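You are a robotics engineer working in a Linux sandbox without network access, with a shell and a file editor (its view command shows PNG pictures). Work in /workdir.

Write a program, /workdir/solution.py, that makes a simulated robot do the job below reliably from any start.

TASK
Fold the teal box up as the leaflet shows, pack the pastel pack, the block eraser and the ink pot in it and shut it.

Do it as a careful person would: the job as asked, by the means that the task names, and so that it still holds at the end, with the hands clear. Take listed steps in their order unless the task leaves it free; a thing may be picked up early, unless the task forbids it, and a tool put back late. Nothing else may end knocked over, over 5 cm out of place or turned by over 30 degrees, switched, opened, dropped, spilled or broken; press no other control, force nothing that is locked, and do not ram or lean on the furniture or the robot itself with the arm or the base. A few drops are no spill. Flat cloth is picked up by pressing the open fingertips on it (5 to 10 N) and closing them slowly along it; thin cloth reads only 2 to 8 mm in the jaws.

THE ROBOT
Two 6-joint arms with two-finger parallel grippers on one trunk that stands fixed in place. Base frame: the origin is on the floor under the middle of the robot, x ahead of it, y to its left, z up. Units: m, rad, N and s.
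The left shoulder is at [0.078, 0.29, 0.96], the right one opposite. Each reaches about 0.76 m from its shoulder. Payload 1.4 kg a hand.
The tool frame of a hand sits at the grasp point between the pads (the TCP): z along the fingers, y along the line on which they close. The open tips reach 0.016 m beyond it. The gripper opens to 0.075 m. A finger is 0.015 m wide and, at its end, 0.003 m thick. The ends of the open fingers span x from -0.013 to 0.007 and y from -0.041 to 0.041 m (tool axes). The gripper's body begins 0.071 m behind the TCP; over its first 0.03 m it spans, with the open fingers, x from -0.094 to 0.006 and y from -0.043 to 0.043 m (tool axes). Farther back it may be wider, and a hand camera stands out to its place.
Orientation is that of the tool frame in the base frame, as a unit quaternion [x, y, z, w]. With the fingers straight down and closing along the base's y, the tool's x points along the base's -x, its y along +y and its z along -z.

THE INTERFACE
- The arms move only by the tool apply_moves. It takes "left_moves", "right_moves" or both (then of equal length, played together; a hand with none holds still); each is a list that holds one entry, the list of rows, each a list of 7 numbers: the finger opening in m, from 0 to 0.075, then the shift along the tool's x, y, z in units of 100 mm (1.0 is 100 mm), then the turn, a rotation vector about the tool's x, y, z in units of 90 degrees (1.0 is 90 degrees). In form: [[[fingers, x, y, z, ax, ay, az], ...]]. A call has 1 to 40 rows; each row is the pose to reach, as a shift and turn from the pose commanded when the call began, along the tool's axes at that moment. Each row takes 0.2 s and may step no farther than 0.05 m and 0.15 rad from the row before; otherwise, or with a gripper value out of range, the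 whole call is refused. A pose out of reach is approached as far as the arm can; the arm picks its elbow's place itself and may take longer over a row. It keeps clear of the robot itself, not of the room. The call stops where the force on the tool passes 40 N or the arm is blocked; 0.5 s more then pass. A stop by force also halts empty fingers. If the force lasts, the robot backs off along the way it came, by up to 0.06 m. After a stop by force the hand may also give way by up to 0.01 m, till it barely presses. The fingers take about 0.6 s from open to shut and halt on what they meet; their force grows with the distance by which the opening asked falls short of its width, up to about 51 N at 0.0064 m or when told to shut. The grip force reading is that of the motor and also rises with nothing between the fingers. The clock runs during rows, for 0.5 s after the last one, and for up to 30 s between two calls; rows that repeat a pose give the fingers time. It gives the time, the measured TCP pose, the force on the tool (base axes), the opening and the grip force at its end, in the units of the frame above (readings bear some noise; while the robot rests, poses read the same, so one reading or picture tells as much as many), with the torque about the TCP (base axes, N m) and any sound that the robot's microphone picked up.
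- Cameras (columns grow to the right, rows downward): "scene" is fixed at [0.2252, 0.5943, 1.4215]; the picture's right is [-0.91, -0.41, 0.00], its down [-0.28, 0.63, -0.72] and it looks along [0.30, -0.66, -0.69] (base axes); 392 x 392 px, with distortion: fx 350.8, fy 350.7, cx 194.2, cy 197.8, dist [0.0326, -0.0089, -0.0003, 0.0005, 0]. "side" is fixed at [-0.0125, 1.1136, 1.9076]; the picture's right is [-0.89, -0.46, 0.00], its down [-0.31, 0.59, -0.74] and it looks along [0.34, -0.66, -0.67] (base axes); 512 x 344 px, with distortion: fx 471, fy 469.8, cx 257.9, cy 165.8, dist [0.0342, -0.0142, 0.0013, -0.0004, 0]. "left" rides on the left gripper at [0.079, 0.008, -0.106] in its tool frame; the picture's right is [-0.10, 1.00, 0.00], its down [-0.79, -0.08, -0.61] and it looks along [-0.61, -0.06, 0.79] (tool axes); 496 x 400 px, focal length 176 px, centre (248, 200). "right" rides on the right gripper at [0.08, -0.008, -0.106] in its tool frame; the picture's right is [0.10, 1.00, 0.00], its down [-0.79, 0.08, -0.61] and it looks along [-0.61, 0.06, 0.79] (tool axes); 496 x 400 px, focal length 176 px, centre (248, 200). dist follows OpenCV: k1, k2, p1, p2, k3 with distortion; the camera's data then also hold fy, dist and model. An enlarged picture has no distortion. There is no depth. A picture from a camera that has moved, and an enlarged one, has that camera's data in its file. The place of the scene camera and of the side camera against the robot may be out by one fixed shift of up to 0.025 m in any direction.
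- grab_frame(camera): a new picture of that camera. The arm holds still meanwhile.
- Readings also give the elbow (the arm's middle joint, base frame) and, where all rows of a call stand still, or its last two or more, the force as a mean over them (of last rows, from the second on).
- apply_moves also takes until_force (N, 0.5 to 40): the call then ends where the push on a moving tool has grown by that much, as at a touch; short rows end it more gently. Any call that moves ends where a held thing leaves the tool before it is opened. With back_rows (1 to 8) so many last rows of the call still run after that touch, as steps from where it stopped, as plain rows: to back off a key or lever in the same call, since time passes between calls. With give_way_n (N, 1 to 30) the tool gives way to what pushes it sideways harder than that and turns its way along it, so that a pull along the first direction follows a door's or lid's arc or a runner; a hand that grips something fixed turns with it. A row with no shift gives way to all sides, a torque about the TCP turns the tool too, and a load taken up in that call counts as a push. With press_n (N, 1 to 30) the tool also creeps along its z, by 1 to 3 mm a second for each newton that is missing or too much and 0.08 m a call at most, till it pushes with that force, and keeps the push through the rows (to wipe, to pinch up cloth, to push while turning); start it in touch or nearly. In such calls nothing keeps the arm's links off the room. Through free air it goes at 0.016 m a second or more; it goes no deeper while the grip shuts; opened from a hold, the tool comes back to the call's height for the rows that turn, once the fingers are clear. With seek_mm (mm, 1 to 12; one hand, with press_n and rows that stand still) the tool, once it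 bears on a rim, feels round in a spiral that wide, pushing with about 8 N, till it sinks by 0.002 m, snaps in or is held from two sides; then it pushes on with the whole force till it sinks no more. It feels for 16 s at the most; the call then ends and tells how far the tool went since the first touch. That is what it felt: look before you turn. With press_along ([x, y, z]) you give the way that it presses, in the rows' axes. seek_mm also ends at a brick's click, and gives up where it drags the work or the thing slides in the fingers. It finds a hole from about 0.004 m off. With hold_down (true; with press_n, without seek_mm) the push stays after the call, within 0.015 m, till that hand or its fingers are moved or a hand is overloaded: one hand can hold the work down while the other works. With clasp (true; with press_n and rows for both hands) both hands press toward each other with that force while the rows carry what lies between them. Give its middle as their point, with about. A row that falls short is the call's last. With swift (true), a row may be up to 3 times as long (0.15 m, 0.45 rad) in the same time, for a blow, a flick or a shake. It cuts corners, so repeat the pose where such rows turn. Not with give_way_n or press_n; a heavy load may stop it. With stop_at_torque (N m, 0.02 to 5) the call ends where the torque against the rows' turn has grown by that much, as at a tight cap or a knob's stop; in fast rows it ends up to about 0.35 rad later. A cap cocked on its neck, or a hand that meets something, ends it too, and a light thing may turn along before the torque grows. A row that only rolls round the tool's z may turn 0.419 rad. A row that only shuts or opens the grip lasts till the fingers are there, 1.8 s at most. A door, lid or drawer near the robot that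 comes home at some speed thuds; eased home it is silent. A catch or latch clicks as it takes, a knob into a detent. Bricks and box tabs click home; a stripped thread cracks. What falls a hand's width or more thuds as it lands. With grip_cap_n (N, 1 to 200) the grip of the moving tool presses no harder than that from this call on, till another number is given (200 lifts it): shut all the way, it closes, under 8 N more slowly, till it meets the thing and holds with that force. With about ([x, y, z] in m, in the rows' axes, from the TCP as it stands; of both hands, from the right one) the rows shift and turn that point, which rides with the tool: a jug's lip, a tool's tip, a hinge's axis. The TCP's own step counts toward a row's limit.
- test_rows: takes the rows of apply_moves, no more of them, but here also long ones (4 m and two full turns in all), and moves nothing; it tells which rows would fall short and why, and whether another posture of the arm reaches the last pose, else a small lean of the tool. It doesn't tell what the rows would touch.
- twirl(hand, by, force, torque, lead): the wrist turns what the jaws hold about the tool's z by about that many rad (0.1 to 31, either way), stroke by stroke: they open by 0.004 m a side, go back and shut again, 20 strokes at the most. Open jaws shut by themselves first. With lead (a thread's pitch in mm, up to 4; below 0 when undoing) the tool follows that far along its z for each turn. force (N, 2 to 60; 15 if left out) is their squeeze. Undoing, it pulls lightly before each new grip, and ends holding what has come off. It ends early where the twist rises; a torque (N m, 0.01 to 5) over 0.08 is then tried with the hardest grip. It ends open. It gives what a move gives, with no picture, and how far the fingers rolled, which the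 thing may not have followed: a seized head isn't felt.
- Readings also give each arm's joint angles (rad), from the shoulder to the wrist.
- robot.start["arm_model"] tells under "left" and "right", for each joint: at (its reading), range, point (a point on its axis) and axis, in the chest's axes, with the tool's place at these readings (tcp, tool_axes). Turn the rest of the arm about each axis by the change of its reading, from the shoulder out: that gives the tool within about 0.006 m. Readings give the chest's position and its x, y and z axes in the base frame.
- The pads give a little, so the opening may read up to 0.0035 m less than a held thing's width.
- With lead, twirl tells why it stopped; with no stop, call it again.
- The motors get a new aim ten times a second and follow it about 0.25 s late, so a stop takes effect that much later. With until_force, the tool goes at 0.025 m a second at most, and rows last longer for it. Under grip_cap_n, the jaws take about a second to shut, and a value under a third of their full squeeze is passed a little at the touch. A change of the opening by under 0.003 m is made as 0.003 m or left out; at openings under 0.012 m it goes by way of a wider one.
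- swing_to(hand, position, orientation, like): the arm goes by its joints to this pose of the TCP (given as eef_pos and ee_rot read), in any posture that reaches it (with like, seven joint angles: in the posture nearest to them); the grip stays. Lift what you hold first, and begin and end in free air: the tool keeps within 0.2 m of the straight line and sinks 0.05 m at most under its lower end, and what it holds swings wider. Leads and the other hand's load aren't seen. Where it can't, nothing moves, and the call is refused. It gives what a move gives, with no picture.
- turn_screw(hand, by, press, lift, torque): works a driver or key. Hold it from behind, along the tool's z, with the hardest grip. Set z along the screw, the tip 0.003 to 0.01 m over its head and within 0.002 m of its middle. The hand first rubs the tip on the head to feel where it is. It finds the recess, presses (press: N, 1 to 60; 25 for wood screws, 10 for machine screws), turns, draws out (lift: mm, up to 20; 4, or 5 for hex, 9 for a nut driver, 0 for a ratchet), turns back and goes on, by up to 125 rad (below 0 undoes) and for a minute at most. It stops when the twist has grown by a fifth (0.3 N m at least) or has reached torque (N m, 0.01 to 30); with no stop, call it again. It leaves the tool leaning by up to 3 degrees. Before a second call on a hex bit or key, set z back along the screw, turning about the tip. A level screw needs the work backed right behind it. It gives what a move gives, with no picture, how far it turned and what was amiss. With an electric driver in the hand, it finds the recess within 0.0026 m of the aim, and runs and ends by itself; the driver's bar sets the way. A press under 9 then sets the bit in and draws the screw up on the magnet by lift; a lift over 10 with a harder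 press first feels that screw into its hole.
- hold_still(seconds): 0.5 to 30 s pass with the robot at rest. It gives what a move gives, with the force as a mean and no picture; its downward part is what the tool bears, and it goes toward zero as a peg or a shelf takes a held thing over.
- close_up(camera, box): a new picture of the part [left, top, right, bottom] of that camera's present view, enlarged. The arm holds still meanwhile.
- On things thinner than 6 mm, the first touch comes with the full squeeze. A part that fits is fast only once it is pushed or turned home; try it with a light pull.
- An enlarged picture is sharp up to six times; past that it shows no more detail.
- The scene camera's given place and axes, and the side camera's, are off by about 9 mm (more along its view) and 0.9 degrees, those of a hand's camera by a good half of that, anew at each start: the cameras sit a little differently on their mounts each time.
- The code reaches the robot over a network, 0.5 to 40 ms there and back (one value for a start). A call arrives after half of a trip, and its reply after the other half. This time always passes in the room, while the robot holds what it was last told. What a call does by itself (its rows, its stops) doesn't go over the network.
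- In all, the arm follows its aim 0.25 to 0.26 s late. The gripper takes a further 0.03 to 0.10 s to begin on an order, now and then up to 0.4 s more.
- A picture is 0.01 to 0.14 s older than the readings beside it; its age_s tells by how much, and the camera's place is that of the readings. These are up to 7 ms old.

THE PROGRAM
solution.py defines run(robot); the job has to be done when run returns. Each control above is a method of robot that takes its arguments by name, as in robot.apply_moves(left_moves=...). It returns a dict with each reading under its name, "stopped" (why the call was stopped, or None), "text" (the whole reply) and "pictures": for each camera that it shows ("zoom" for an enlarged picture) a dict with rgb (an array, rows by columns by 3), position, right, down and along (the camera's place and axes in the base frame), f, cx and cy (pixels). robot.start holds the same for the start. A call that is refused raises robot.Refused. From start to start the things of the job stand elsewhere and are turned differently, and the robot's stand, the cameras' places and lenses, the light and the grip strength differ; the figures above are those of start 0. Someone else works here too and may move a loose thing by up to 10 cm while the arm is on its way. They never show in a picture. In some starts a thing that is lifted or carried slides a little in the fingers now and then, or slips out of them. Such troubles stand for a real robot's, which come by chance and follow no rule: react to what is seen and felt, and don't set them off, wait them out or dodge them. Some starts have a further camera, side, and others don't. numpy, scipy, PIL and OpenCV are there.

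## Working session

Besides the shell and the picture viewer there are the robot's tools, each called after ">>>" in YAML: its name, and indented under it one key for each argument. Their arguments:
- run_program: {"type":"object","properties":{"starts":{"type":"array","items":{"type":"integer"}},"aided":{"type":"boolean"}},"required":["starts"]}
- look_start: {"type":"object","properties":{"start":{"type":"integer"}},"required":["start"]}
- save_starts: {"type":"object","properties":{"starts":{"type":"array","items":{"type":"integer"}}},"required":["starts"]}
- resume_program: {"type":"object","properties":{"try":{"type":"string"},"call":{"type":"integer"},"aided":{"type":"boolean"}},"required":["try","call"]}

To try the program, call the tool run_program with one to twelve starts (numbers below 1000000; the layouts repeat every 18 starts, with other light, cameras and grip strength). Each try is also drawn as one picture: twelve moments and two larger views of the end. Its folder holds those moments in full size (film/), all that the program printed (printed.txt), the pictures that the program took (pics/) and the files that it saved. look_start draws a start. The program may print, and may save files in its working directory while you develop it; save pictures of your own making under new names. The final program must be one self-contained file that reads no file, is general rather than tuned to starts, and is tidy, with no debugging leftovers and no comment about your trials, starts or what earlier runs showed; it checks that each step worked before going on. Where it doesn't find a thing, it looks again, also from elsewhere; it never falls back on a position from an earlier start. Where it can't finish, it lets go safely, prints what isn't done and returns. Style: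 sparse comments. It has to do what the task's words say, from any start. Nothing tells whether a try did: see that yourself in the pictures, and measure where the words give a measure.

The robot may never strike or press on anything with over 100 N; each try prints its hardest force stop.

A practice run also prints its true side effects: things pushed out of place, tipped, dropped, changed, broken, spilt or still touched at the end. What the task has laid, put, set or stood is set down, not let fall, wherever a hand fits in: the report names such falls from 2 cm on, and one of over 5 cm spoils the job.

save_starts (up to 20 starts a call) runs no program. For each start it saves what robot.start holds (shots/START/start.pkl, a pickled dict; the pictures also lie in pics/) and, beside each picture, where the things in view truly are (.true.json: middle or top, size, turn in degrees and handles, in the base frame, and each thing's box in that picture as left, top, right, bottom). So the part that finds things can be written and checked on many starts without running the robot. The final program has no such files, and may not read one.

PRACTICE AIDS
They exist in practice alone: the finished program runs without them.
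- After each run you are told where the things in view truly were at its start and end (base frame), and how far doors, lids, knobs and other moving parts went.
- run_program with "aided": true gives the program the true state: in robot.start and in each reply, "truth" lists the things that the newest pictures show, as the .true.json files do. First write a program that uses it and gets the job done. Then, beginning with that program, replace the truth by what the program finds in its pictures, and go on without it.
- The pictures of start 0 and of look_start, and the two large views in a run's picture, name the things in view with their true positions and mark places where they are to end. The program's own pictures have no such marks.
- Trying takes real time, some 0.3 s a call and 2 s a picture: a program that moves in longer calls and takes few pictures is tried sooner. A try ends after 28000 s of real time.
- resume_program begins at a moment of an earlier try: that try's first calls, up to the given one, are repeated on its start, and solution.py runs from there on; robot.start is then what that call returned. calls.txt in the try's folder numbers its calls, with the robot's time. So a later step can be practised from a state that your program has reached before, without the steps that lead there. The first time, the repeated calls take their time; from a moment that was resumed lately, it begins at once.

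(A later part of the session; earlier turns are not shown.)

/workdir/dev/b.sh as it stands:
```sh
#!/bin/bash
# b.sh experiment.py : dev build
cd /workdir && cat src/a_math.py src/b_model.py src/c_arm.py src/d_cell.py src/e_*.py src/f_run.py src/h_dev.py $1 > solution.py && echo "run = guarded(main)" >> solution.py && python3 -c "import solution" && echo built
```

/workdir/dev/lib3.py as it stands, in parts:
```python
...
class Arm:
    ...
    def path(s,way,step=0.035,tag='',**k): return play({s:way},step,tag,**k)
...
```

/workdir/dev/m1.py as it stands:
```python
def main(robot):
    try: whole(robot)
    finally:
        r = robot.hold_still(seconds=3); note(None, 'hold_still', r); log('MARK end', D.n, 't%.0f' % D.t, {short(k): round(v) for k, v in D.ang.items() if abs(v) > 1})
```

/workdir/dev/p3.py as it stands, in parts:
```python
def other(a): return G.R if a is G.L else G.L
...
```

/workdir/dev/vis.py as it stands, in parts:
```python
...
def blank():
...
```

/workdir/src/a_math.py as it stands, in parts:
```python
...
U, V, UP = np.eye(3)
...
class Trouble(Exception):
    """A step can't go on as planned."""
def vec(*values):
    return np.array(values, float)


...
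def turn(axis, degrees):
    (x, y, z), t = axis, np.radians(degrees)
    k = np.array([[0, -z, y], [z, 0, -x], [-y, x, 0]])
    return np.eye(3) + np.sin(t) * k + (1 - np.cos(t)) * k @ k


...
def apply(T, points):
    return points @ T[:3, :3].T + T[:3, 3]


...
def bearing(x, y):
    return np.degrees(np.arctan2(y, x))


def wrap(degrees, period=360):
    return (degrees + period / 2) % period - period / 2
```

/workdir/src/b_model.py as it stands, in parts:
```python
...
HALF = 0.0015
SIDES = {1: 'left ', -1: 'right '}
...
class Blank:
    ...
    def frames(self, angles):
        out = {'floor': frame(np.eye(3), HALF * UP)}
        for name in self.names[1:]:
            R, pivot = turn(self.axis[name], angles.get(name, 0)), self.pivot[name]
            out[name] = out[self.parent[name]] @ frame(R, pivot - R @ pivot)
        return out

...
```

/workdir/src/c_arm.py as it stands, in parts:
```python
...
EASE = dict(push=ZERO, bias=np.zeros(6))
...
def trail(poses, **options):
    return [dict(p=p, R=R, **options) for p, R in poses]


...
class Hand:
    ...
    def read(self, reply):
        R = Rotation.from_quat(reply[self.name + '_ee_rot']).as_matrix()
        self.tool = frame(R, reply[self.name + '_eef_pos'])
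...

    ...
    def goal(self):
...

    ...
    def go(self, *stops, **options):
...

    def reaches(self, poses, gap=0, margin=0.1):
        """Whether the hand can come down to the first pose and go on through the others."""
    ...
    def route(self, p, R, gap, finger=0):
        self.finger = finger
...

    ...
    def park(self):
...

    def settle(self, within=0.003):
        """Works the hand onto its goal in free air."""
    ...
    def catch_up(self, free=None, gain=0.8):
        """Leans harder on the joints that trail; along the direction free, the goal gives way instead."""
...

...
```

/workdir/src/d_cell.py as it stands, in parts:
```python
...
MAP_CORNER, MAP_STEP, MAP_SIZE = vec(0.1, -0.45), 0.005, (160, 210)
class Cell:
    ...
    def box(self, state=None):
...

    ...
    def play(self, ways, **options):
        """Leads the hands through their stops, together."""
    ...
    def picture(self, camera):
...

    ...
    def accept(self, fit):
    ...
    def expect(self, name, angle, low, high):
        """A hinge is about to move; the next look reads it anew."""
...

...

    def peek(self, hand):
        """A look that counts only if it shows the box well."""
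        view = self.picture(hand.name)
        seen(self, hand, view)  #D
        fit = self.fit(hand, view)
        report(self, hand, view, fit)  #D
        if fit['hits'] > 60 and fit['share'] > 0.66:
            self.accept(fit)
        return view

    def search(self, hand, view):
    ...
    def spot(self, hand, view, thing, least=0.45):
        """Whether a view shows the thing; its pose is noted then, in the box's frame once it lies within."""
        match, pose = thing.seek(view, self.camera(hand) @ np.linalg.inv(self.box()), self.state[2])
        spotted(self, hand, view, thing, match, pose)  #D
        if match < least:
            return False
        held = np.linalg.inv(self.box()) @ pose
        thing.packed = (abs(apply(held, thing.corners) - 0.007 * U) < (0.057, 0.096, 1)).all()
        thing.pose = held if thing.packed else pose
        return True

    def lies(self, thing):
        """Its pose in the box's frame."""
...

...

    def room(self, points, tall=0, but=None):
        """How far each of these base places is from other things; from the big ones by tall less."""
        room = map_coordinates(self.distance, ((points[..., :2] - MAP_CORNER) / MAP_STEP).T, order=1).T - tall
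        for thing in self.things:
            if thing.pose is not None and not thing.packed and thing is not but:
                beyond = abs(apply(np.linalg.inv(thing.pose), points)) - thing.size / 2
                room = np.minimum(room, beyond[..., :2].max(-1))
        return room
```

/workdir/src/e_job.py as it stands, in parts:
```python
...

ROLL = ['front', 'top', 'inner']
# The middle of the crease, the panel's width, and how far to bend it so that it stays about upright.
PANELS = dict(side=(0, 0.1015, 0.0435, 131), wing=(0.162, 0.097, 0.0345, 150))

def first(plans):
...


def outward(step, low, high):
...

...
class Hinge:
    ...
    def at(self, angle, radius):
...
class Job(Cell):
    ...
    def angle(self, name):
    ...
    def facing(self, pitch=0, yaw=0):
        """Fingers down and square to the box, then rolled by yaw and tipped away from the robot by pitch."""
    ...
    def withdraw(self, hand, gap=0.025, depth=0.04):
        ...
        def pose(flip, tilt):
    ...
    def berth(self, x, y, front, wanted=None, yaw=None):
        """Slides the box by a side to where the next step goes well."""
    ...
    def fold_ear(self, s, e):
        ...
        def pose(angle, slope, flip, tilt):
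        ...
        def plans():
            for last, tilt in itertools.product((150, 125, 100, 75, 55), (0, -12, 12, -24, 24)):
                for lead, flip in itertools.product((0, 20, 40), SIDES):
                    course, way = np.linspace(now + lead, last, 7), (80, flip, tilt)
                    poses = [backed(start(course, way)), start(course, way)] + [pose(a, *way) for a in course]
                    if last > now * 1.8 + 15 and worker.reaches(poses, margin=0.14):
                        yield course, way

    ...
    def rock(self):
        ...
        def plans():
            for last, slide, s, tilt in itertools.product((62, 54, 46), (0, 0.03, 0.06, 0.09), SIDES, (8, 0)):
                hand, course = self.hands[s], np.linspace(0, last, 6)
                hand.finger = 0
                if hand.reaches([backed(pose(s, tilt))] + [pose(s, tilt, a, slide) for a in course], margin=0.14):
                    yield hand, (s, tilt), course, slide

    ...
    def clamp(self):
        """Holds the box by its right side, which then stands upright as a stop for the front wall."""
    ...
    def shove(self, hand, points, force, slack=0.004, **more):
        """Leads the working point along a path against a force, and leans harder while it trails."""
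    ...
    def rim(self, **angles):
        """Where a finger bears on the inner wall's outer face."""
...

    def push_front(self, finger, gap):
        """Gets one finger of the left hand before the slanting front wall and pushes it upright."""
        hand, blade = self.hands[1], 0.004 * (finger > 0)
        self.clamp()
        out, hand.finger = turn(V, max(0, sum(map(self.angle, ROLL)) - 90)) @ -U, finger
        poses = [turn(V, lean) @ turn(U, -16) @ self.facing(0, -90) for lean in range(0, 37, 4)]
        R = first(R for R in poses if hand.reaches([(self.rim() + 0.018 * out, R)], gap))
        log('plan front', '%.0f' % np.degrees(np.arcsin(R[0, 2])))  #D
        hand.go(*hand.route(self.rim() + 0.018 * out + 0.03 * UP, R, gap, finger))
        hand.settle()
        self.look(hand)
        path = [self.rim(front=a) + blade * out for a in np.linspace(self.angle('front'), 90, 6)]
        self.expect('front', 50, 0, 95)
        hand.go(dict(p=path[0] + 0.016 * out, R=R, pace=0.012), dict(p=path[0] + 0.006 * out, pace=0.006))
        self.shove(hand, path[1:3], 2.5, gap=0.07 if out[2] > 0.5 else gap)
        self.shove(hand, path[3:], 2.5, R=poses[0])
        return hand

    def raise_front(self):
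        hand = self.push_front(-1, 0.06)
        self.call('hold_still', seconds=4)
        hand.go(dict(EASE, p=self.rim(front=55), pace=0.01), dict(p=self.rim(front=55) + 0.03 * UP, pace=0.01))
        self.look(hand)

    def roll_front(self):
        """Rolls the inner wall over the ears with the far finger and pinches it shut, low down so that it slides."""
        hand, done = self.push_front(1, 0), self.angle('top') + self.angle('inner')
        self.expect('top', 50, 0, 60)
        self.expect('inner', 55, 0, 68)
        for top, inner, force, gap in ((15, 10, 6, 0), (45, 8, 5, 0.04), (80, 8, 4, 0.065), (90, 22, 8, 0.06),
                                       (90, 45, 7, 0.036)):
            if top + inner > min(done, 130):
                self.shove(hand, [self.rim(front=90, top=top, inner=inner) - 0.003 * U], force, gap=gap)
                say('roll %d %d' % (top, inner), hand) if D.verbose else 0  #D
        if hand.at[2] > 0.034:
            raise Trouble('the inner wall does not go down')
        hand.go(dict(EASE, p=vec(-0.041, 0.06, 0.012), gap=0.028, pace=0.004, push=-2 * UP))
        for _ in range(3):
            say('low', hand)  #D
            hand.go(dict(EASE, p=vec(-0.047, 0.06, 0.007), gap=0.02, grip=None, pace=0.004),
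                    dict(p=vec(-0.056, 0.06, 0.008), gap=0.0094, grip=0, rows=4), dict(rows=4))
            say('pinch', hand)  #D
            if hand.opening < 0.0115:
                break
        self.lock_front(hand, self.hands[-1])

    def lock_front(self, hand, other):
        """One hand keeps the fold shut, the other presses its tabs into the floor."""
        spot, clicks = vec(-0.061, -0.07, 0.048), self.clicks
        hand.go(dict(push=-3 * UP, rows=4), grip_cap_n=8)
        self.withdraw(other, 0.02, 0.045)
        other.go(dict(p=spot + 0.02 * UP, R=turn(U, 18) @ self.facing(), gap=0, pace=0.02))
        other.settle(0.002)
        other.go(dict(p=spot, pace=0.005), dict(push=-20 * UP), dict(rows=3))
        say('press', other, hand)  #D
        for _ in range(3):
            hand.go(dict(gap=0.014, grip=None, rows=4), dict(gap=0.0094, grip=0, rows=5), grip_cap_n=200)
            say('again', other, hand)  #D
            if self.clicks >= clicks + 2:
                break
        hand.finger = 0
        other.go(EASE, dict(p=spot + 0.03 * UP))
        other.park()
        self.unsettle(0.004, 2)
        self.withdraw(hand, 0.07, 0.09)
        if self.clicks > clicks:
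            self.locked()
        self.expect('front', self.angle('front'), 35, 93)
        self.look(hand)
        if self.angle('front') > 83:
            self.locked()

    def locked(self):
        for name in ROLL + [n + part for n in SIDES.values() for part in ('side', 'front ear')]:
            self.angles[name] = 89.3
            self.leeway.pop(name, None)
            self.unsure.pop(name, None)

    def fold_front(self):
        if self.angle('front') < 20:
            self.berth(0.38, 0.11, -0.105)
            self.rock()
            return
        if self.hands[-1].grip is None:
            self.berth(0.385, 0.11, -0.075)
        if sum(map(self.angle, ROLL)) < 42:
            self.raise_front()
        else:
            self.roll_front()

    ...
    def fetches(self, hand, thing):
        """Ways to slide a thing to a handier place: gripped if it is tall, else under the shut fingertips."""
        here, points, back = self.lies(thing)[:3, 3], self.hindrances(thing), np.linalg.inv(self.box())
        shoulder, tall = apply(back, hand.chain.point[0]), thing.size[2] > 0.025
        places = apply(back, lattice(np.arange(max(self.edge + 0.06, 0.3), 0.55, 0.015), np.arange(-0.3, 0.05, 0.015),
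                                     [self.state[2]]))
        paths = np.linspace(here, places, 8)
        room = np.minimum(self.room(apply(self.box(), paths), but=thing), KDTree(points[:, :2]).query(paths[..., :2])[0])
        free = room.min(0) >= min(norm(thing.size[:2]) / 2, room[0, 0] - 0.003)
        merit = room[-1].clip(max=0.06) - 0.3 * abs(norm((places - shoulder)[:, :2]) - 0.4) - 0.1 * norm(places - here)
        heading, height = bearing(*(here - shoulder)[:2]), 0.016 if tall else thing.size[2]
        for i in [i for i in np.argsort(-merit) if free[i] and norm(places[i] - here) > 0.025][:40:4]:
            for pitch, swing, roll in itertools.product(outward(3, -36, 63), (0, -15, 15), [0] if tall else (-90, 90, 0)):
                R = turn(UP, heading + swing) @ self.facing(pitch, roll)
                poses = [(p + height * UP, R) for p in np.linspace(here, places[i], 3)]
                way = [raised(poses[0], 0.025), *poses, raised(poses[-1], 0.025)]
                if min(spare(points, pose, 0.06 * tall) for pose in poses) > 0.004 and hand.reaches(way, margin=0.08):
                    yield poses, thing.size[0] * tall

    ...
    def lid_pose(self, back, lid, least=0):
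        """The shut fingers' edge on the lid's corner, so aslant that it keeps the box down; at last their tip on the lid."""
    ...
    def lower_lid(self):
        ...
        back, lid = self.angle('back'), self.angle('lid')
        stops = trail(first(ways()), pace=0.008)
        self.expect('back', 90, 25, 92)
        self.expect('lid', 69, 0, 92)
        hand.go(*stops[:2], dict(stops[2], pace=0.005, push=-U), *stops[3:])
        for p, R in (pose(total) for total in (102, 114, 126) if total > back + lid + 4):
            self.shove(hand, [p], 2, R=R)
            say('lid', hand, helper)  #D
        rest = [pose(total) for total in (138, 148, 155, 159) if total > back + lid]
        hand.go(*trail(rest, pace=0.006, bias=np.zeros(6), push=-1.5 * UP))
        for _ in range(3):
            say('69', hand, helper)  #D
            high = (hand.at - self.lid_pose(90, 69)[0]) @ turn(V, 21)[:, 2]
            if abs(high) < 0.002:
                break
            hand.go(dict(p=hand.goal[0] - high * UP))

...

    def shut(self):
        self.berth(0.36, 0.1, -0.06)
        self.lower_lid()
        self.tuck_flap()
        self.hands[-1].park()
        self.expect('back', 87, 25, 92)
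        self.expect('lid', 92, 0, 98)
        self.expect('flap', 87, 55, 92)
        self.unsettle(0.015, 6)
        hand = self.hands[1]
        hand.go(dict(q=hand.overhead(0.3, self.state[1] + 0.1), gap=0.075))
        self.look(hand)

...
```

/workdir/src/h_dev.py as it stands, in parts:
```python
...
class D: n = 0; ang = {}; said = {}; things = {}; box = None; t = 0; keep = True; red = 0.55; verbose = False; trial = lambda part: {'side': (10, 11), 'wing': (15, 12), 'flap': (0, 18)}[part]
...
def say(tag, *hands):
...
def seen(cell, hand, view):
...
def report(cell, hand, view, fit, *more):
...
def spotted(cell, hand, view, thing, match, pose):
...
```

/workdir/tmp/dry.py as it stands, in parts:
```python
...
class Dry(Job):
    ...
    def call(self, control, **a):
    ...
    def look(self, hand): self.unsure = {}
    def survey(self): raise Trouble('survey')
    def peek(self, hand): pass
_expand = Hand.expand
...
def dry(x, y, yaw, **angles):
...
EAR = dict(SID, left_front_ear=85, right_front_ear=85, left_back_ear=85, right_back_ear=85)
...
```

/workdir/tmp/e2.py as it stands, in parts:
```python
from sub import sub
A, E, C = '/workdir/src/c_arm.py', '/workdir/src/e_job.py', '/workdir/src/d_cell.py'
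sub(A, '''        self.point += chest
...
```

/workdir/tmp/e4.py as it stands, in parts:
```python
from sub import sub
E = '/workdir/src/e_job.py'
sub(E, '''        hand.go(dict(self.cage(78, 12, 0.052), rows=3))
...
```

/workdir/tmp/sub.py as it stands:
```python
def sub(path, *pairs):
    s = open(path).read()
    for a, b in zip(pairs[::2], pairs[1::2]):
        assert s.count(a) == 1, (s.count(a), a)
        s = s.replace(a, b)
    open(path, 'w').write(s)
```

```bash
cd /workdir && cat > tmp/ed1.py <<'E'
from sub import sub
sub('/workdir/src/e_job.py',
"if last > now * 1.8 + 15 and worker", "if last >= min(now * 1.8 + 15, 150) and worker",
"for last, slide, s, tilt in itertools.product((62, 54, 46), (0, 0.03, 0.06, 0.09), SIDES, (8, 0)):",
"for last, s, slide, tilt in itertools.product((62, 54, 46), (-1, 1), (0.03, 0.06, 0.09, 0.12), (8, 0)):",
"self.berth(0.38, 0.11, -0.105)", "self.berth(0.38, 0.11, -0.145)",
'''        spot, clicks = vec(-0.061, -0.07, 0.048), self.clicks
        hand.go(dict(push=-3 * UP, rows=4), grip_cap_n=8)
        self.withdraw(other, 0.02, 0.045)
        other.go(dict(p=spot + 0.02 * UP, R=turn(U, 18) @ self.facing(), gap=0, pace=0.02))
        other.settle(0.002)
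        other.go(dict(p=spot, pace=0.005), dict(push=-20 * UP), dict(rows=3))
        say('press', other, hand)  #D
        for _ in range(3):
            hand.go(dict(gap=0.014, grip=None, rows=4), dict(gap=0.0094, grip=0, rows=5), grip_cap_n=200)
            say('again', other, hand)  #D
            if self.clicks >= clicks + 2:
                break
        hand.finger = 0
        other.go(EASE, dict(p=spot + 0.03 * UP))
        other.park()
''', '''        clicks = self.clicks
        hand.go(dict(push=-3 * UP, rows=4), grip_cap_n=8)
        self.withdraw(other, 0.02, 0.045)
        for u in -0.061, -0.065, -0.057, -0.071:
            spot = vec(u, -0.07, 0.048)
            over = dict(p=spot + 0.02 * UP, R=turn(U, 18) @ self.facing(), gap=0, pace=0.02)
            other.go(over)
            self.peek(other, dict(dict.fromkeys(LOCKED, 89), top=72, inner=108))
            other.go(over)
            other.settle(0.002)
            other.go(dict(p=spot, pace=0.005))
            for force in 6, 20:
                if other.at[2] > 0.035:
                    other.go(dict(push=-force * UP), dict(rows=2))
            say('press', other, hand)  #D
            for _ in range(3):
                if self.clicks < clicks + 2 and other.at[2] > 0.032:
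                    hand.go(dict(gap=0.014, grip=None, rows=4), dict(gap=0.0094, grip=0, rows=5), grip_cap_n=200)
                    say('again', other, hand)  #D
            other.go(EASE, dict(p=spot + 0.025 * UP))
            if self.clicks > clicks:
                break
        hand.finger = 0
        other.park()
''',
'''        for name in ROLL + [n + part for n in SIDES.values() for part in ('side', 'front ear')]:
''', '''        for name in LOCKED:
''',
'''ROLL = ['front', 'top', 'inner']
''', '''ROLL = ['front', 'top', 'inner']
LOCKED = ROLL + [side + part for side in SIDES.values() for part in ('side', 'front ear')]
''',
'''        heading, height = bearing(*(here - shoulder)[:2]), 0.016 if tall else thing.size[2]
''', '''        heading, own = bearing(*(here - shoulder)[:2]), bearing(*self.lies(thing)[:2, 0])
        swings = sorted((0, -15, 15), key=lambda swing: tall * abs(wrap(heading + swing - own, 90)))
''',
'''            for pitch, swing, roll in itertools.product(outward(3, -36, 63), (0, -15, 15), [0] if tall else (-90, 90, 0)):
                R = turn(UP, heading + swing) @ self.facing(pitch, roll)
                poses = [(p + height * UP, R) for p in np.linspace(here, places[i], 3)]
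''', '''            for pitch, swing, roll in itertools.product(outward(3, -36, 63), swings, [0] if tall else (-90, 90, 0)):
                R = turn(UP, heading + swing) @ self.facing(pitch, roll)
                reach = R[:, 2] * [0.016, 0.016, 0] + 0.008 * UP if tall else thing.size[2] * UP
                poses = [(p + reach, R) for p in np.linspace(here, places[i], 3)]
''')
sub('/workdir/src/d_cell.py',
'''    def peek(self, hand):
        """A look that counts only if it shows the box well."""
        view = self.picture(hand.name)
        seen(self, hand, view)  #D
        fit = self.fit(hand, view)
        report(self, hand, view, fit)  #D
        if fit['hits'] > 60 and fit['share'] > 0.66:
            self.accept(fit)
        return view
''', '''    def peek(self, hand, held=None):
        """A look that counts only if it shows the box well; some hinges may be held at other angles meanwhile."""
        view, before = self.picture(hand.name), (self.angles, self.unsure)
        if held:
            self.angles, self.unsure = {**self.angles, **held}, {}
        seen(self, hand, view)  #D
        fit = self.fit(hand, view)
        report(self, hand, view, fit)  #D
        if fit['hits'] > 60 and fit['share'] > 0.66:
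            self.accept(fit)
        if held:
            self.angles, self.unsure = before
        return view
''',
'''        spotted(self, hand, view, thing, match, pose)  #D
        if match < least:
            return False
''', '''        spotted(self, hand, view, thing, match, pose)  #D
        if match < least or match < least + 0.25 and self.clearance(pose[None, :3, 3])[0] < 0:
            return False
''',
"(abs(apply(held, thing.corners) - 0.007 * U) < (0.057, 0.096, 1)).all()", "(abs(apply(held, thing.corners)) < (0.066, 0.104, 1)).all()",
'''    def room(self, points, tall=0, but=None):
        """How far each of these base places is from other things; from the big ones by tall less."""
        room = map_coordinates(self.distance, ((points[..., :2] - MAP_CORNER) / MAP_STEP).T, order=1).T - tall
''', '''    def clearance(self, points):
        return map_coordinates(self.distance, ((points[..., :2] - MAP_CORNER) / MAP_STEP).T, order=1).T

    def room(self, points, tall=0, but=None):
        """How far each of these base places is from other things; from the big ones by tall less."""
        room = self.clearance(points) - tall
''')
E
cd tmp && python3 ed1.py && cd .. && grep -n 'again' runs/063_start*/log.txt | cut -c1-30 | awk -F: '{print $1}' | uniq -c; grep -h -c 'click' runs/063_start18/log.txt; grep -h -B2 -A1 click runs/063_start{18,20,25}/log.txt | cut -c1-140
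```

```text
      1 runs/063_start18/log.txt
      1 runs/063_start19/log.txt
      1 runs/063_start20/log.txt
      1 runs/063_start25/log.txt
      1 runs/063_start26/log.txt
      1 runs/063_start27/log.txt
      1 runs/063_start32/log.txt
     18 runs/063_start33/log.txt
      1 runs/063_start34/log.txt
      1 runs/063_start35/log.txt
1
243 low l@-34,58,12 e7,-2,0 f-1,0,0 g28 | box 0.380 0.120 -2 t0 RFE 90 LFE 90 LS 89 inner 60 top 92 front 88
244 pinch l@-51,56,12 e5,-4,4 f0,0,-2 g9 | box 0.380 0.120 -3 t0 RS 89 LS 88 inner 110 top 70 front 90
   >> 251 heard: click, click
251 press r@-61,-71,43 e0,-1,-5 f0,0,-18 g0 l@-52,57,11 e4,-3,3 f0,0,-6 g9 | box 0.380 0.120 -2 t1 inner 100 top 81
--
239 low l@-38,57,14 e3,-3,2 f0,0,-3 g28 | box 0.396 0.102 -7 t0 RFE 90 LS 90 inner 54 top 96 LFE 90 front 88
240 pinch l@-55,56,14 e1,-4,6 f1,0,-5 g8 | LS 88 inner 110 top 70 front 90
   >> 247 heard: click, click
247 press r@-62,-71,44 e-1,-1,-4 f0,-1,-17 g0 l@-55,56,12 e1,-4,4 f0,0,-7 g9 | box 0.397 0.102 -7 t1 inner 100 top 81
--
200 low l@-35,57,13 e6,-3,1 f-1,0,-1 g28 | box 0.379 0.110 -1 t0 LFE 90 RFE 90 LS 90 inner 57 top 94 front 88
201 pinch l@-52,56,13 e4,-4,5 f0,0,-4 g9 | box 0.380 0.110 -2 t0 LS 88 inner 110 top 70 front 90
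   >> 208 heard: click, click
208 press r@-63,-75,41 e-2,-5,-7 f0,0,-17 g0 l@-53,56,12 e3,-4,4 f0,0,-7 g9 | box 0.379 0.110 -1 t1 inner 100 top 80
```

```bash
cd /workdir && cat > tmp/ed2.py <<'E'
from sub import sub
s = open('/workdir/src/e_job.py').read()
a = s.index("        rest = [pose(total) for total in (138, 148, 155, 159)")
b = s.index("    def shut(self):")
new = '''        rest = [pose(total) for total in (138, 148, 153) if total > back + lid]
        hand.go(*trail(rest, pace=0.006, bias=np.zeros(6), push=-1.5 * UP))
        for _ in range(4):
            felt = AJAR - 500 * (hand.at - self.lid_pose(90, AJAR)[0]) @ turn(V, 90 - AJAR)[:, 2]
            self.expect('back', 90, 66, 92)
            self.expect('lid', felt, 44, 84)
            self.peek(hand)
            say('69 felt %.0f seen %.0f/%.0f' % (felt, self.angle('back'), self.angle('lid')), hand, helper)  #D
            lack = 90 + AJAR - self.angle('back') - self.angle('lid')
            if abs(lack) < 3:
                return
            hand.go(dict(p=hand.goal[0] - 0.0016 * np.clip(lack, -8, 8) * UP))
        if abs(lack) > 7:
            raise Trouble('the lid does not come down')

    def cage(self, lid, pitch, gap, lift=0):
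        """A stop for the right hand: its far finger on the lid, the near one before the flap."""
        R = turn(V, -pitch) @ turn(U, 33) @ self.facing(0, 90)
        spot = apply(self.blank.frames({'back': 90, 'lid': lid})['lid'], vec(0.205, -0.055, -HALF))
        return dict(p=spot - 0.006 * R[:, 0] + lift * UP, R=R, gap=gap, pace=0.005)

    def tuck_flap(self):
        """The right hand takes the lid over and squeezes the flap in, against the left one behind the box."""
        hand, prop = self.hands[-1], self.hands[1]
        hand.finger, behind = -1, vec(0.0715, -0.04, 0.028)
        p = hand.goal[0]
        hand.go(dict(p=p - 0.01 * U), dict(p=p + vec(-0.015, -0.01, 0.075), pace=0.012), dict(self.cage(AJAR, 10, 0.06, 0.015), pace=0.01))
        hand.settle(0.002)
        say('over', hand)  #D
        hand.go(dict(self.cage(AJAR, 10, 0.06), push=-1.2 * UP))
        p = prop.goal[0]
        prop.go(dict(EASE, p=p + 0.025 * UP, pace=0.008), dict(p=behind + vec(0.012, 0, 0.06), R=turn(U, -35) @ self.facing()),
                dict(p=behind + 0.012 * U, pace=0.015), dict(p=behind, pace=0.004))
        prop.settle(0.002)
        for force in 4.5, 5.5, 7:
            hand.go(dict(bias=hand.catch_up()))
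            say('caged', hand, prop)  #D
            hand.go(dict(self.cage(AJAR, 12, 0.038), rows=4))
            self.play({hand: [dict(self.cage(AJAR, 36, 0.025), push=3 * U - 1.5 * UP, rows=8), dict(push=force * U - 1.5 * UP, rows=4)],
                       prop: [dict(push=-3 * U), dict(push=-force * U)]})
            say('tucked', hand, prop)  #D
            hand.go(dict(self.cage(75, 36, 0.024), push=hand.push - UP, pace=0.004))
            say('in', hand, prop)  #D
            self.play({hand: [dict(self.cage(78, 12, 0.024), push=-3 * UP, rows=6)], prop: [EASE]})
            say('upright', hand, prop)  #D
            hand.go(dict(self.cage(90, 0, 0.027), push=-2 * UP, rows=3))
            say('press', hand, prop)  #D
            if hand.at[2] < 0.0545:
                hand.go(dict(push=-4 * UP))
                break
            hand.go(dict(EASE, gap=0.06, rows=3), dict(self.cage(AJAR - 2, 10, 0.06), push=-UP))
        prop.go(dict(p=behind + 0.012 * U), dict(p=behind + vec(0.02, 0, 0.07)))
        prop.park()
        self.call('hold_still', seconds=4)
        say('held', hand)  #D
        p = hand.goal[0]
        hand.go(dict(EASE, rows=3), dict(p=p + 0.02 * UP, pace=0.004), dict(p=p + vec(-0.02, 0, 0.12), pace=0.012))

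'''
open('/workdir/src/e_job.py', 'w').write(s[:a] + new + s[b:])
sub('/workdir/src/e_job.py',
'''# The middle of the crease''', '''# The lid's fold at which its flap hangs clear above the front wall.
AJAR = 64
# The middle of the crease''',
'''            for _ in range(3):
                if self.clicks < clicks + 2 and other.at[2] > 0.032:
                    hand.go(dict(gap=0.014, grip=None, rows=4), dict(gap=0.0094, grip=0, rows=5), grip_cap_n=200)
                    say('again', other, hand)  #D
            other.go(EASE, dict(p=spot + 0.025 * UP))
            if self.clicks > clicks:
                break
''', '''            if other.at[2] > 0.032:
                hand.go(dict(gap=0.014, grip=None, rows=4), dict(gap=0.0094, grip=0, rows=5), grip_cap_n=200)
                say('again', other, hand)  #D
            other.go(EASE, dict(p=spot + 0.025 * UP))
            if self.clicks >= clicks + 2:
                break
''')
E
cd tmp && python3 ed2.py && python3 dry.py "(0.33,0.345,0.36,0.375)" shut; cd ..; grep -n "def shut" -A14 src/e_job.py
```

```text
== shut
0.33 24/2                     24/2                     24/2                    
0.345 24/3                     24/3                     24/2                    
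0.36 24/15                    24/15                    24/15                   
0.375 24/25                    24/23                    24/22                   
826:    def shut(self):
827-        self.berth(0.36, 0.1, -0.06)
828-        self.lower_lid()
829-        self.tuck_flap()
830-        self.hands[-1].park()
831-        self.expect('back', 87, 25, 92)
832-        self.expect('lid', 92, 0, 98)
833-        self.expect('flap', 87, 55, 92)
834-        self.unsettle(0.015, 6)
835-        hand = self.hands[1]
836-        hand.go(dict(q=hand.overhead(0.3, self.state[1] + 0.1), gap=0.075))
837-        self.look(hand)
838-
839-    def fold_side(self, s):
840-        if self.angle(SIDES[-s] + 'side') > 60:
```

```bash
cd /workdir && cat > tmp/ed3.py <<'E'
from sub import sub
sub('/workdir/src/e_job.py',
'''    def roll_front(self):
        """Rolls the inner wall over the ears with the far finger and pinches it shut, low down so that it slides."""
        hand, done = self.push_front(1, 0), self.angle('top') + self.angle('inner')
        self.expect('top', 50, 0, 60)
        self.expect('inner', 55, 0, 68)
        for top, inner, force, gap in ((15, 10, 6, 0), (45, 8, 5, 0.04), (80, 8, 4, 0.065), (90, 22, 8, 0.06),
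                                       (90, 45, 7, 0.036)):
            if top + inner > min(done, 130):
                self.shove(hand, [self.rim(front=90, top=top, inner=inner) - 0.003 * U], force, gap=gap)
                say('roll %d %d' % (top, inner), hand) if D.verbose else 0  #D
        if hand.at[2] > 0.034:
            raise Trouble('the inner wall does not go down')
        hand.go(dict(EASE, p=vec(-0.041, 0.06, 0.012), gap=0.028, pace=0.004, push=-2 * UP))
''', '''    def gather_front(self):
        """Rights a front wall that has sprung back half rolled, with the near finger; the far one ends above the roll."""
        def face(angle, off=0):
            return apply(self.blank.frames({'front': angle})['front'], vec(-0.09, 0.06, -HALF - off))

        hand, R = self.hands[1], self.front_axes(-28)
        self.clamp()
        hand.go(*hand.route(face(self.angle('front'), 0.035) + 0.04 * UP, R, 0.075, -1))
        hand.settle()
        self.look(hand)
        now = self.angle('front')
        self.expect('front', 50, 0, 95)
        hand.go(dict(p=face(now, 0.022) + 0.01 * UP, R=R, pace=0.012), dict(p=face(now, 0.006), pace=0.006))
        self.shove(hand, [face(angle) for angle in np.linspace(now, 88, 4)[1:]], 3.5)
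        hand.go(dict(gap=0.04, rows=5))
        say('gathered', hand)  #D
        hand.finger = 1

    def roll_front(self):
        """Rolls the inner wall over the ears with the far finger and pinches it shut, low down so that it slides."""
        hand = self.hands[1]
        if self.angle('top') + self.angle('inner') > 80:
            self.gather_front()
            stages = [(90, 22, 7, 0.04)]
        else:
            self.push_front(1, 0)
            stages = [(15, 10, 6, 0), (45, 8, 5, 0.04), (80, 8, 4, 0.065), (90, 22, 8, 0.06)]
            stages = [stage for stage in stages if sum(stage[:2]) > self.angle('top') + self.angle('inner')]
        self.expect('top', 50, 0, 60)
        self.expect('inner', 55, 0, 68)
        for top, inner, force, gap in stages + [(90, 45, 7, 0.036)]:
            self.shove(hand, [self.rim(front=90, top=top, inner=inner) - 0.003 * U], force, gap=gap)
            say('roll %d %d' % (top, inner), hand) if D.verbose else 0  #D
        if hand.at[2] > 0.034:
            raise Trouble('the inner wall does not go down')
        hand.go(dict(EASE, p=vec(-0.041, 0.06, 0.012), R=self.front_axes(0), gap=0.028, pace=0.004, push=-2 * UP))
''',
'''        poses = [turn(V, lean) @ turn(U, -16) @ self.facing(0, -90) for lean in range(0, 37, 4)]
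        R = first(R for R in poses if hand.reaches([(self.rim() + 0.018 * out, R)], gap))
''', '''        R = first(R for R in map(self.front_axes, range(0, 37, 4)) if hand.reaches([(self.rim() + 0.018 * out, R)], gap))
''',
'''        self.shove(hand, path[3:], 2.5, R=poses[0])
        return hand
''', '''        self.shove(hand, path[3:], 2.5, R=self.front_axes(0))
''',
"        self.shove(hand, path[1:3], 2.5, gap=0.07 if out[2] > 0.5 else gap)\n", "        self.shove(hand, path[1:3], 2.5)\n",
'''        hand = self.push_front(-1, 0.06)
''', '''        hand = self.hands[1]
        self.push_front(-1, 0.06)
''',
'''    def push_front(self, finger, gap):
''', '''    def front_axes(self, lean):
        return turn(V, lean) @ turn(U, -16) @ self.facing(0, -90)

    def push_front(self, finger, gap):
''',
"self.expect('flap', 87, 55, 92)", "self.expect('flap', 87, 25, 92)")
sub('/workdir/tmp/dry.py', "def peek(self, hand): pass", "def peek(self, hand, held=None): self.unsure = {}",
"    wings=(", "    sprung=(dict(EAR, front=53, top=48, inner=63), lambda j: j.roll_front(), lambda P: ''),\n    wings=(")
E
cd tmp && python3 ed3.py && python3 dry.py "(0.33,0.35,0.385)" front sprung rock; cd ..; dev/b.sh dev/m1.py
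```

```text
== front
0.33 14/2 -12 -12             16/2 -12 -12             25/2 -12 -12            
0.35 19/6 0 0                 20/5 0 0                 29/5 0 0                
0.385 26/32 0 0                28/32 0 0                35/32 0 0               
== sprung
0.33 14/2                     16/2                     25/2                    
0.35 19/6                     20/5                     29/5                    
0.385 26/40                    28/40                    35/39                   
== rock
0.33 99/19 ((1, 8), np.float64(62.0), 0.09) 99/22 ((-1, 8), np.float64(62.0), 0.09) 99/22 ((-1, 8), np.float64(62.0), 0.09)
0.35 99/10 ((1, 8), np.float64(62.0), 0.06) 99/11 ((-1, 8), np.float64(62.0), 0.06) 99/12 ((-1, 8), np.float64(62.0), 0.06)
0.385 99/13 ((1, 8), np.float64(62.0), 0.03) 99/15 ((-1, 8), np.float64(62.0), 0.03) 99/16 ((-1, 8), np.float64(62.0), 0.03)
built
```

>>> run_program:
  starts: [19,22,27,30,33,21,23,24,28,29,31,34]
  aided: true

```text
start 19: the program ran to its end; ended at 1130 s after 547 calls; force stops 0; side effects: none; picture: runs/064_start19/film.png
truly, at the start (base frame, m): teal box middle [0.458, 0.07, 0.741], turned -98.0 degrees; pastel pack middle [0.592, -0.158, 0.748], turned 8.0 degrees; teal box inside top [0.459, 0.07, 0.743], turned -98.0 degrees; block eraser middle [0.444, -0.137, 0.748], turned -69.0 degrees; ink pot middle [0.689, -0.136, 0.755], turned -34.0 degrees; teal box inner wall middle [0.324, 0.088, 0.741], turned to 0.0 degrees (shut 90.0, open 0.0); teal box wall top middle [0.348, 0.085, 0.741], turned to -0.0 degrees (shut 90.0, open 0.0); teal box front wall middle [0.373, 0.081, 0.741], turned to -0.0 degrees (shut 90.0, open 0.0); teal box left front ear middle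 [0.387, 0.204, 0.741], turned to -0.0 degrees (shut 90.0, open 0.0); teal box right front ear middle [0.354, -0.04, 0.741], turned to -0.0 degrees (shut 90.0, open 0.0); teal box left side middle [0.474, 0.192, 0.741], turned to 0.0 degrees (shut 90.0, open 0.0); teal box right side middle [0.441, -0.052, 0.741], turned to 0.0 degrees (shut 90.0, open 0.0); teal box back wall middle [0.543, 0.059, 0.741], turned to -0.0 degrees (shut 90.0, open 0.0); teal box left back ear middle [0.558, 0.181, 0.741], turned to 0.0 degrees (shut 90.0, open 0.0); teal box right back ear middle [0.526, -0.063, 0.741], turned to 0.0 degrees (shut 90.0, open 0.0); folded red t-shirt middle [0.495, 0.37, 0.771], turned -89.0 degrees
truly, at the end (base frame, m): teal box middle [0.359, 0.107, 0.741], turned -89.0 degrees; pastel pack middle [0.358, 0.055, 0.751], turned 1.0 degrees; teal box inside top [0.361, 0.107, 0.743], turned -89.0 degrees; block eraser middle [0.372, 0.131, 0.751], turned -73.0 degrees; ink pot middle [0.34, 0.172, 0.758], turned 16.0 degrees; teal box left lid wing middle [0.361, 0.204, 0.772], turned to 87.2 degrees (shut 90.0, open 0.0); teal box left side middle [0.357, 0.208, 0.763], turned to 89.0 degrees (shut 90.0, open 0.0); folded red t-shirt middle [0.495, 0.37, 0.771], turned -89.0 degrees; teal box left front ear middle [0.297, 0.18, 0.763], turned to 89.5 degrees (shut 90.0, open 0.0); folded red t-shirt middle [0.505, 0.374, 0.75], turned -91.0 degrees; teal box left back ear middle [0.419, 0.185, 0.763], turned to 89.3 degrees (shut 90.0, open 0.0); teal box wall top middle [0.298, 0.106, 0.785], turned to 85.0 degrees (shut 90.0, open 0.0); teal box lid flap middle [0.306, 0.106, 0.774], turned to 88.7 degrees (shut 90.0, open 0.0); teal box lid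 middle [0.366, 0.107, 0.788], turned to 90.0 degrees (shut 90.0, open 0.0); teal box inner wall middle [0.302, 0.106, 0.764], turned to 94.0 degrees (shut 90.0, open 0.0); teal box front wall middle [0.295, 0.106, 0.763], turned to 89.3 degrees (shut 90.0, open 0.0)
truly, parts that move: teal box inner wall turns from 90 (shut) to 0 (open) degrees: 0 at the start, 0 to 110.7 on the way, 94 at the end; teal box wall top turns from 90 (shut) to 0 (open) degrees: -0 at the start, -0 to 96 on the way, 85 at the end; teal box front wall turns from 90 (shut) to 0 (open) degrees: -0 at the start, -0 to 91.4 on the way, 89.3 at the end; teal box left front ear turns from 90 (shut) to 0 (open) degrees: -0 at the start, -0 to 146.8 on the way, 89.5 at the end; teal box right front ear turns from 90 (shut) to 0 (open) degrees: -0 at the start, -2.7 to 144.6 on the way, 89.5 at the end; teal box left side turns from 90 (shut) to 0 (open) degrees: 0 at the start, 0 to 133.6 on the way, 89 at the end; teal box right side turns from 90 (shut) to 0 (open) degrees: 0 at the start, 0 to 135.7 on the way, 89.2 at the end; teal box back wall turns from 90 (shut) to 0 (open) degrees: -0 at the start, -0.8 to 90.6 on the way, 86.7 at the end
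Setback while trying to fold in the flap: the left hand does not reach.
Setback while trying to fold in the flap: the left hand does not reach.
Setback while trying to pack the things: a move was cut short.
The box is folded, packed and shut.

start 22: the program ran to its end; ended at 1075 s after 499 calls; force stops 0; side effects: none; picture: runs/064_start22/film.png
truly, at the start (base frame, m): teal box middle [0.5, 0.12, 0.741], turned -74.0 degrees; pastel pack middle [0.429, -0.11, 0.748], turned -114.0 degrees; teal box inside top [0.501, 0.12, 0.743], turned -74.0 degrees; block eraser middle [0.705, -0.044, 0.748], turned -92.0 degrees; ink pot middle [0.622, -0.057, 0.755], turned -64.0 degrees; teal box inner wall middle [0.37, 0.083, 0.741], turned to 0.0 degrees (shut 90.0, open 0.0); teal box left front ear middle [0.382, 0.214, 0.741], turned to -0.0 degrees (shut 90.0, open 0.0); teal box wall top middle [0.393, 0.09, 0.741], turned to -0.0 degrees (shut 90.0, open 0.0); teal box front wall middle [0.417, 0.096, 0.741], turned to -0.0 degrees (shut 90.0, open 0.0); teal box left side middle [0.466, 0.238, 0.741], turned to 0.0 degrees (shut 90.0, open 0.0); teal box right front ear middle [0.448, -0.023, 0.741], turned to -0.0 degrees (shut 90.0, open 0.0); teal box left back ear middle [0.548, 0.261, 0.741], turned to 0.0 degrees (shut 90.0, open 0.0); teal box right side middle [0.533, 0.001, 0.741], turned to 0.0 degrees (shut 90.0, open 0.0); teal box back wall middle [0.582, 0.143, 0.741], turned to -0.0 degrees (shut 90.0, open 0.0); folded red t-shirt middle [0.545, 0.42, 0.771], turned -89.0 degrees; teal box right back ear middle [0.615, 0.024, 0.741], turned to 0.0 degrees (shut 90.0, open 0.0)
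truly, at the end (base frame, m): teal box middle [0.368, 0.103, 0.741], turned -89.0 degrees; pastel pack middle [0.369, 0.055, 0.751], turned 0.0 degrees; teal box inside top [0.369, 0.103, 0.743], turned -89.0 degrees; block eraser middle [0.38, 0.131, 0.751], turned -29.0 degrees; ink pot middle [0.346, 0.166, 0.758], turned -75.0 degrees; teal box left lid wing middle [0.371, 0.201, 0.769], turned to 87.4 degrees (shut 90.0, open 0.0); teal box left side middle [0.367, 0.205, 0.763], turned to 89.4 degrees (shut 90.0, open 0.0); teal box left front ear middle [0.306, 0.177, 0.763], turned to 89.5 degrees (shut 90.0, open 0.0); folded red t-shirt middle [0.545, 0.42, 0.771], turned -89.0 degrees; teal box left back ear middle [0.428, 0.181, 0.763], turned to 89.3 degrees (shut 90.0, open 0.0); teal box wall top middle [0.307, 0.102, 0.785], turned to 88.7 degrees (shut 90.0, open 0.0); folded red t-shirt middle [0.555, 0.424, 0.75], turned -91.0 degrees; teal box lid middle [0.375, 0.103, 0.784], turned to 92.8 degrees (shut 90.0, open 0.0); teal box lid flap middle [0.315, 0.102, 0.767], turned to 86.6 degrees (shut 90.0, open 0.0); teal box front wall middle [0.303, 0.102, 0.763], turned to 89.3 degrees (shut 90.0, open 0.0); teal box inner wall middle [0.311, 0.102, 0.764], turned to 90.4 degrees (shut 90.0, open 0.0)
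truly, parts that move: teal box inner wall turns from 90 (shut) to 0 (open) degrees: 0 at the start, 0 to 110.6 on the way, 90.4 at the end; teal box left front ear turns from 90 (shut) to 0 (open) degrees: -0 at the start, -2.9 to 145.3 on the way, 89.5 at the end; teal box wall top turns from 90 (shut) to 0 (open) degrees: -0 at the start, -0 to 98 on the way, 88.7 at the end; teal box front wall turns from 90 (shut) to 0 (open) degrees: -0 at the start, -0.1 to 91.5 on the way, 89.3 at the end; teal box left side turns from 90 (shut) to 0 (open) degrees: 0 at the start, 0 to 135.8 on the way, 89.4 at the end; teal box right front ear turns from 90 (shut) to 0 (open) degrees: -0 at the start, -3.3 to 144.7 on the way, 89.5 at the end; teal box left back ear turns from 90 (shut) to 0 (open) degrees: 0 at the start, -2.8 to 145.7 on the way, 89.3 at the end; teal box right side turns from 90 (shut) to 0 (open) degrees: 0 at the start, 0 to 136 on the way, 89.7 at the end
Setback while trying to fold in the right wing: a move was cut short.
The box is folded, packed and shut.

start 27: the program ran to its end; ended at 1346 s after 545 calls; force stops 0; side effects: none; picture: runs/064_start27/film.png
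truly, at the start (base frame, m): teal box middle [0.346, -0.006, 0.741], turned -104.0 degrees; pastel pack middle [0.305, -0.228, 0.748], turned -155.0 degrees; teal box inside top [0.348, -0.007, 0.743], turned -104.0 degrees; block eraser middle [0.383, -0.197, 0.748], turned -40.0 degrees; ink pot middle [0.463, -0.232, 0.755], turned -175.0 degrees; teal box front wall middle [0.263, 0.014, 0.741], turned to -0.0 degrees (shut 90.0, open 0.0); teal box wall top middle [0.239, 0.02, 0.741], turned to -0.0 degrees (shut 90.0, open 0.0); teal box inner wall middle [0.215, 0.026, 0.741], turned to -0.0 degrees (shut 90.0, open 0.0); teal box left front ear middle [0.29, 0.134, 0.741], turned to -0.0 degrees (shut 90.0, open 0.0); teal box left side middle [0.376, 0.113, 0.741], turned to 0.0 degrees (shut 90.0, open 0.0); teal box right front ear middle [0.231, -0.105, 0.741], turned to -0.0 degrees (shut 90.0, open 0.0); teal box back wall middle [0.429, -0.027, 0.741], turned to -0.0 degrees (shut 90.0, open 0.0); teal box left back ear middle [0.458, 0.093, 0.741], turned to 0.0 degrees (shut 90.0, open 0.0); teal box right side middle [0.317, -0.126, 0.741], turned to 0.0 degrees (shut 90.0, open 0.0); teal box right back ear middle [0.399, -0.146, 0.741], turned to 0.0 degrees (shut 90.0, open 0.0); teal box lid middle [0.508, -0.046, 0.741], turned to -0.0 degrees (shut 90.0, open 0.0)
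truly, at the end (base frame, m): teal box middle [0.287, 0.113, 0.741], turned -86.0 degrees; pastel pack middle [0.292, 0.066, 0.751], turned -176.0 degrees; teal box inside top [0.289, 0.113, 0.743], turned -86.0 degrees; block eraser middle [0.294, 0.15, 0.751], turned -11.0 degrees; ink pot middle [0.258, 0.16, 0.758], turned -176.0 degrees; teal box left lid wing middle [0.374, 0.217, 0.838], turned to 88.8 degrees (shut 90.0, open 0.0); folded red t-shirt middle [0.444, 0.328, 0.771], turned -88.0 degrees; teal box left side middle [0.28, 0.214, 0.763], turned to 89.4 degrees (shut 90.0, open 0.0); folded red t-shirt middle [0.455, 0.329, 0.75], turned -90.0 degrees; teal box lid flap middle [0.4, 0.122, 0.898], turned to 66.2 degrees (shut 90.0, open 0.0); teal box left back ear middle [0.343, 0.195, 0.763], turned to 86.5 degrees (shut 90.0, open 0.0); teal box left front ear middle [0.221, 0.183, 0.763], turned to 89.5 degrees (shut 90.0, open 0.0); teal box lid middle [0.396, 0.121, 0.831], turned to 23.8 degrees (shut 90.0, open 0.0); teal box wall top middle [0.226, 0.108, 0.785], turned to 85.9 degrees (shut 90.0, open 0.0); painting t-shirt middle [0.517, 0.574, 0.766], its own corners (two of the hem, then the upper outer ends) [[0.535, 0.566, 0.741], [0.501, 0.625, 0.741], [0.479, 0.661, 0.745], [0.583, 0.501, 0.741]], the middle of its top edge [0.517, 0.689, 0.741], 24% lying open; teal box back wall middle [0.365, 0.119, 0.758], turned to 49.3 degrees (shut 90.0, open 0.0)
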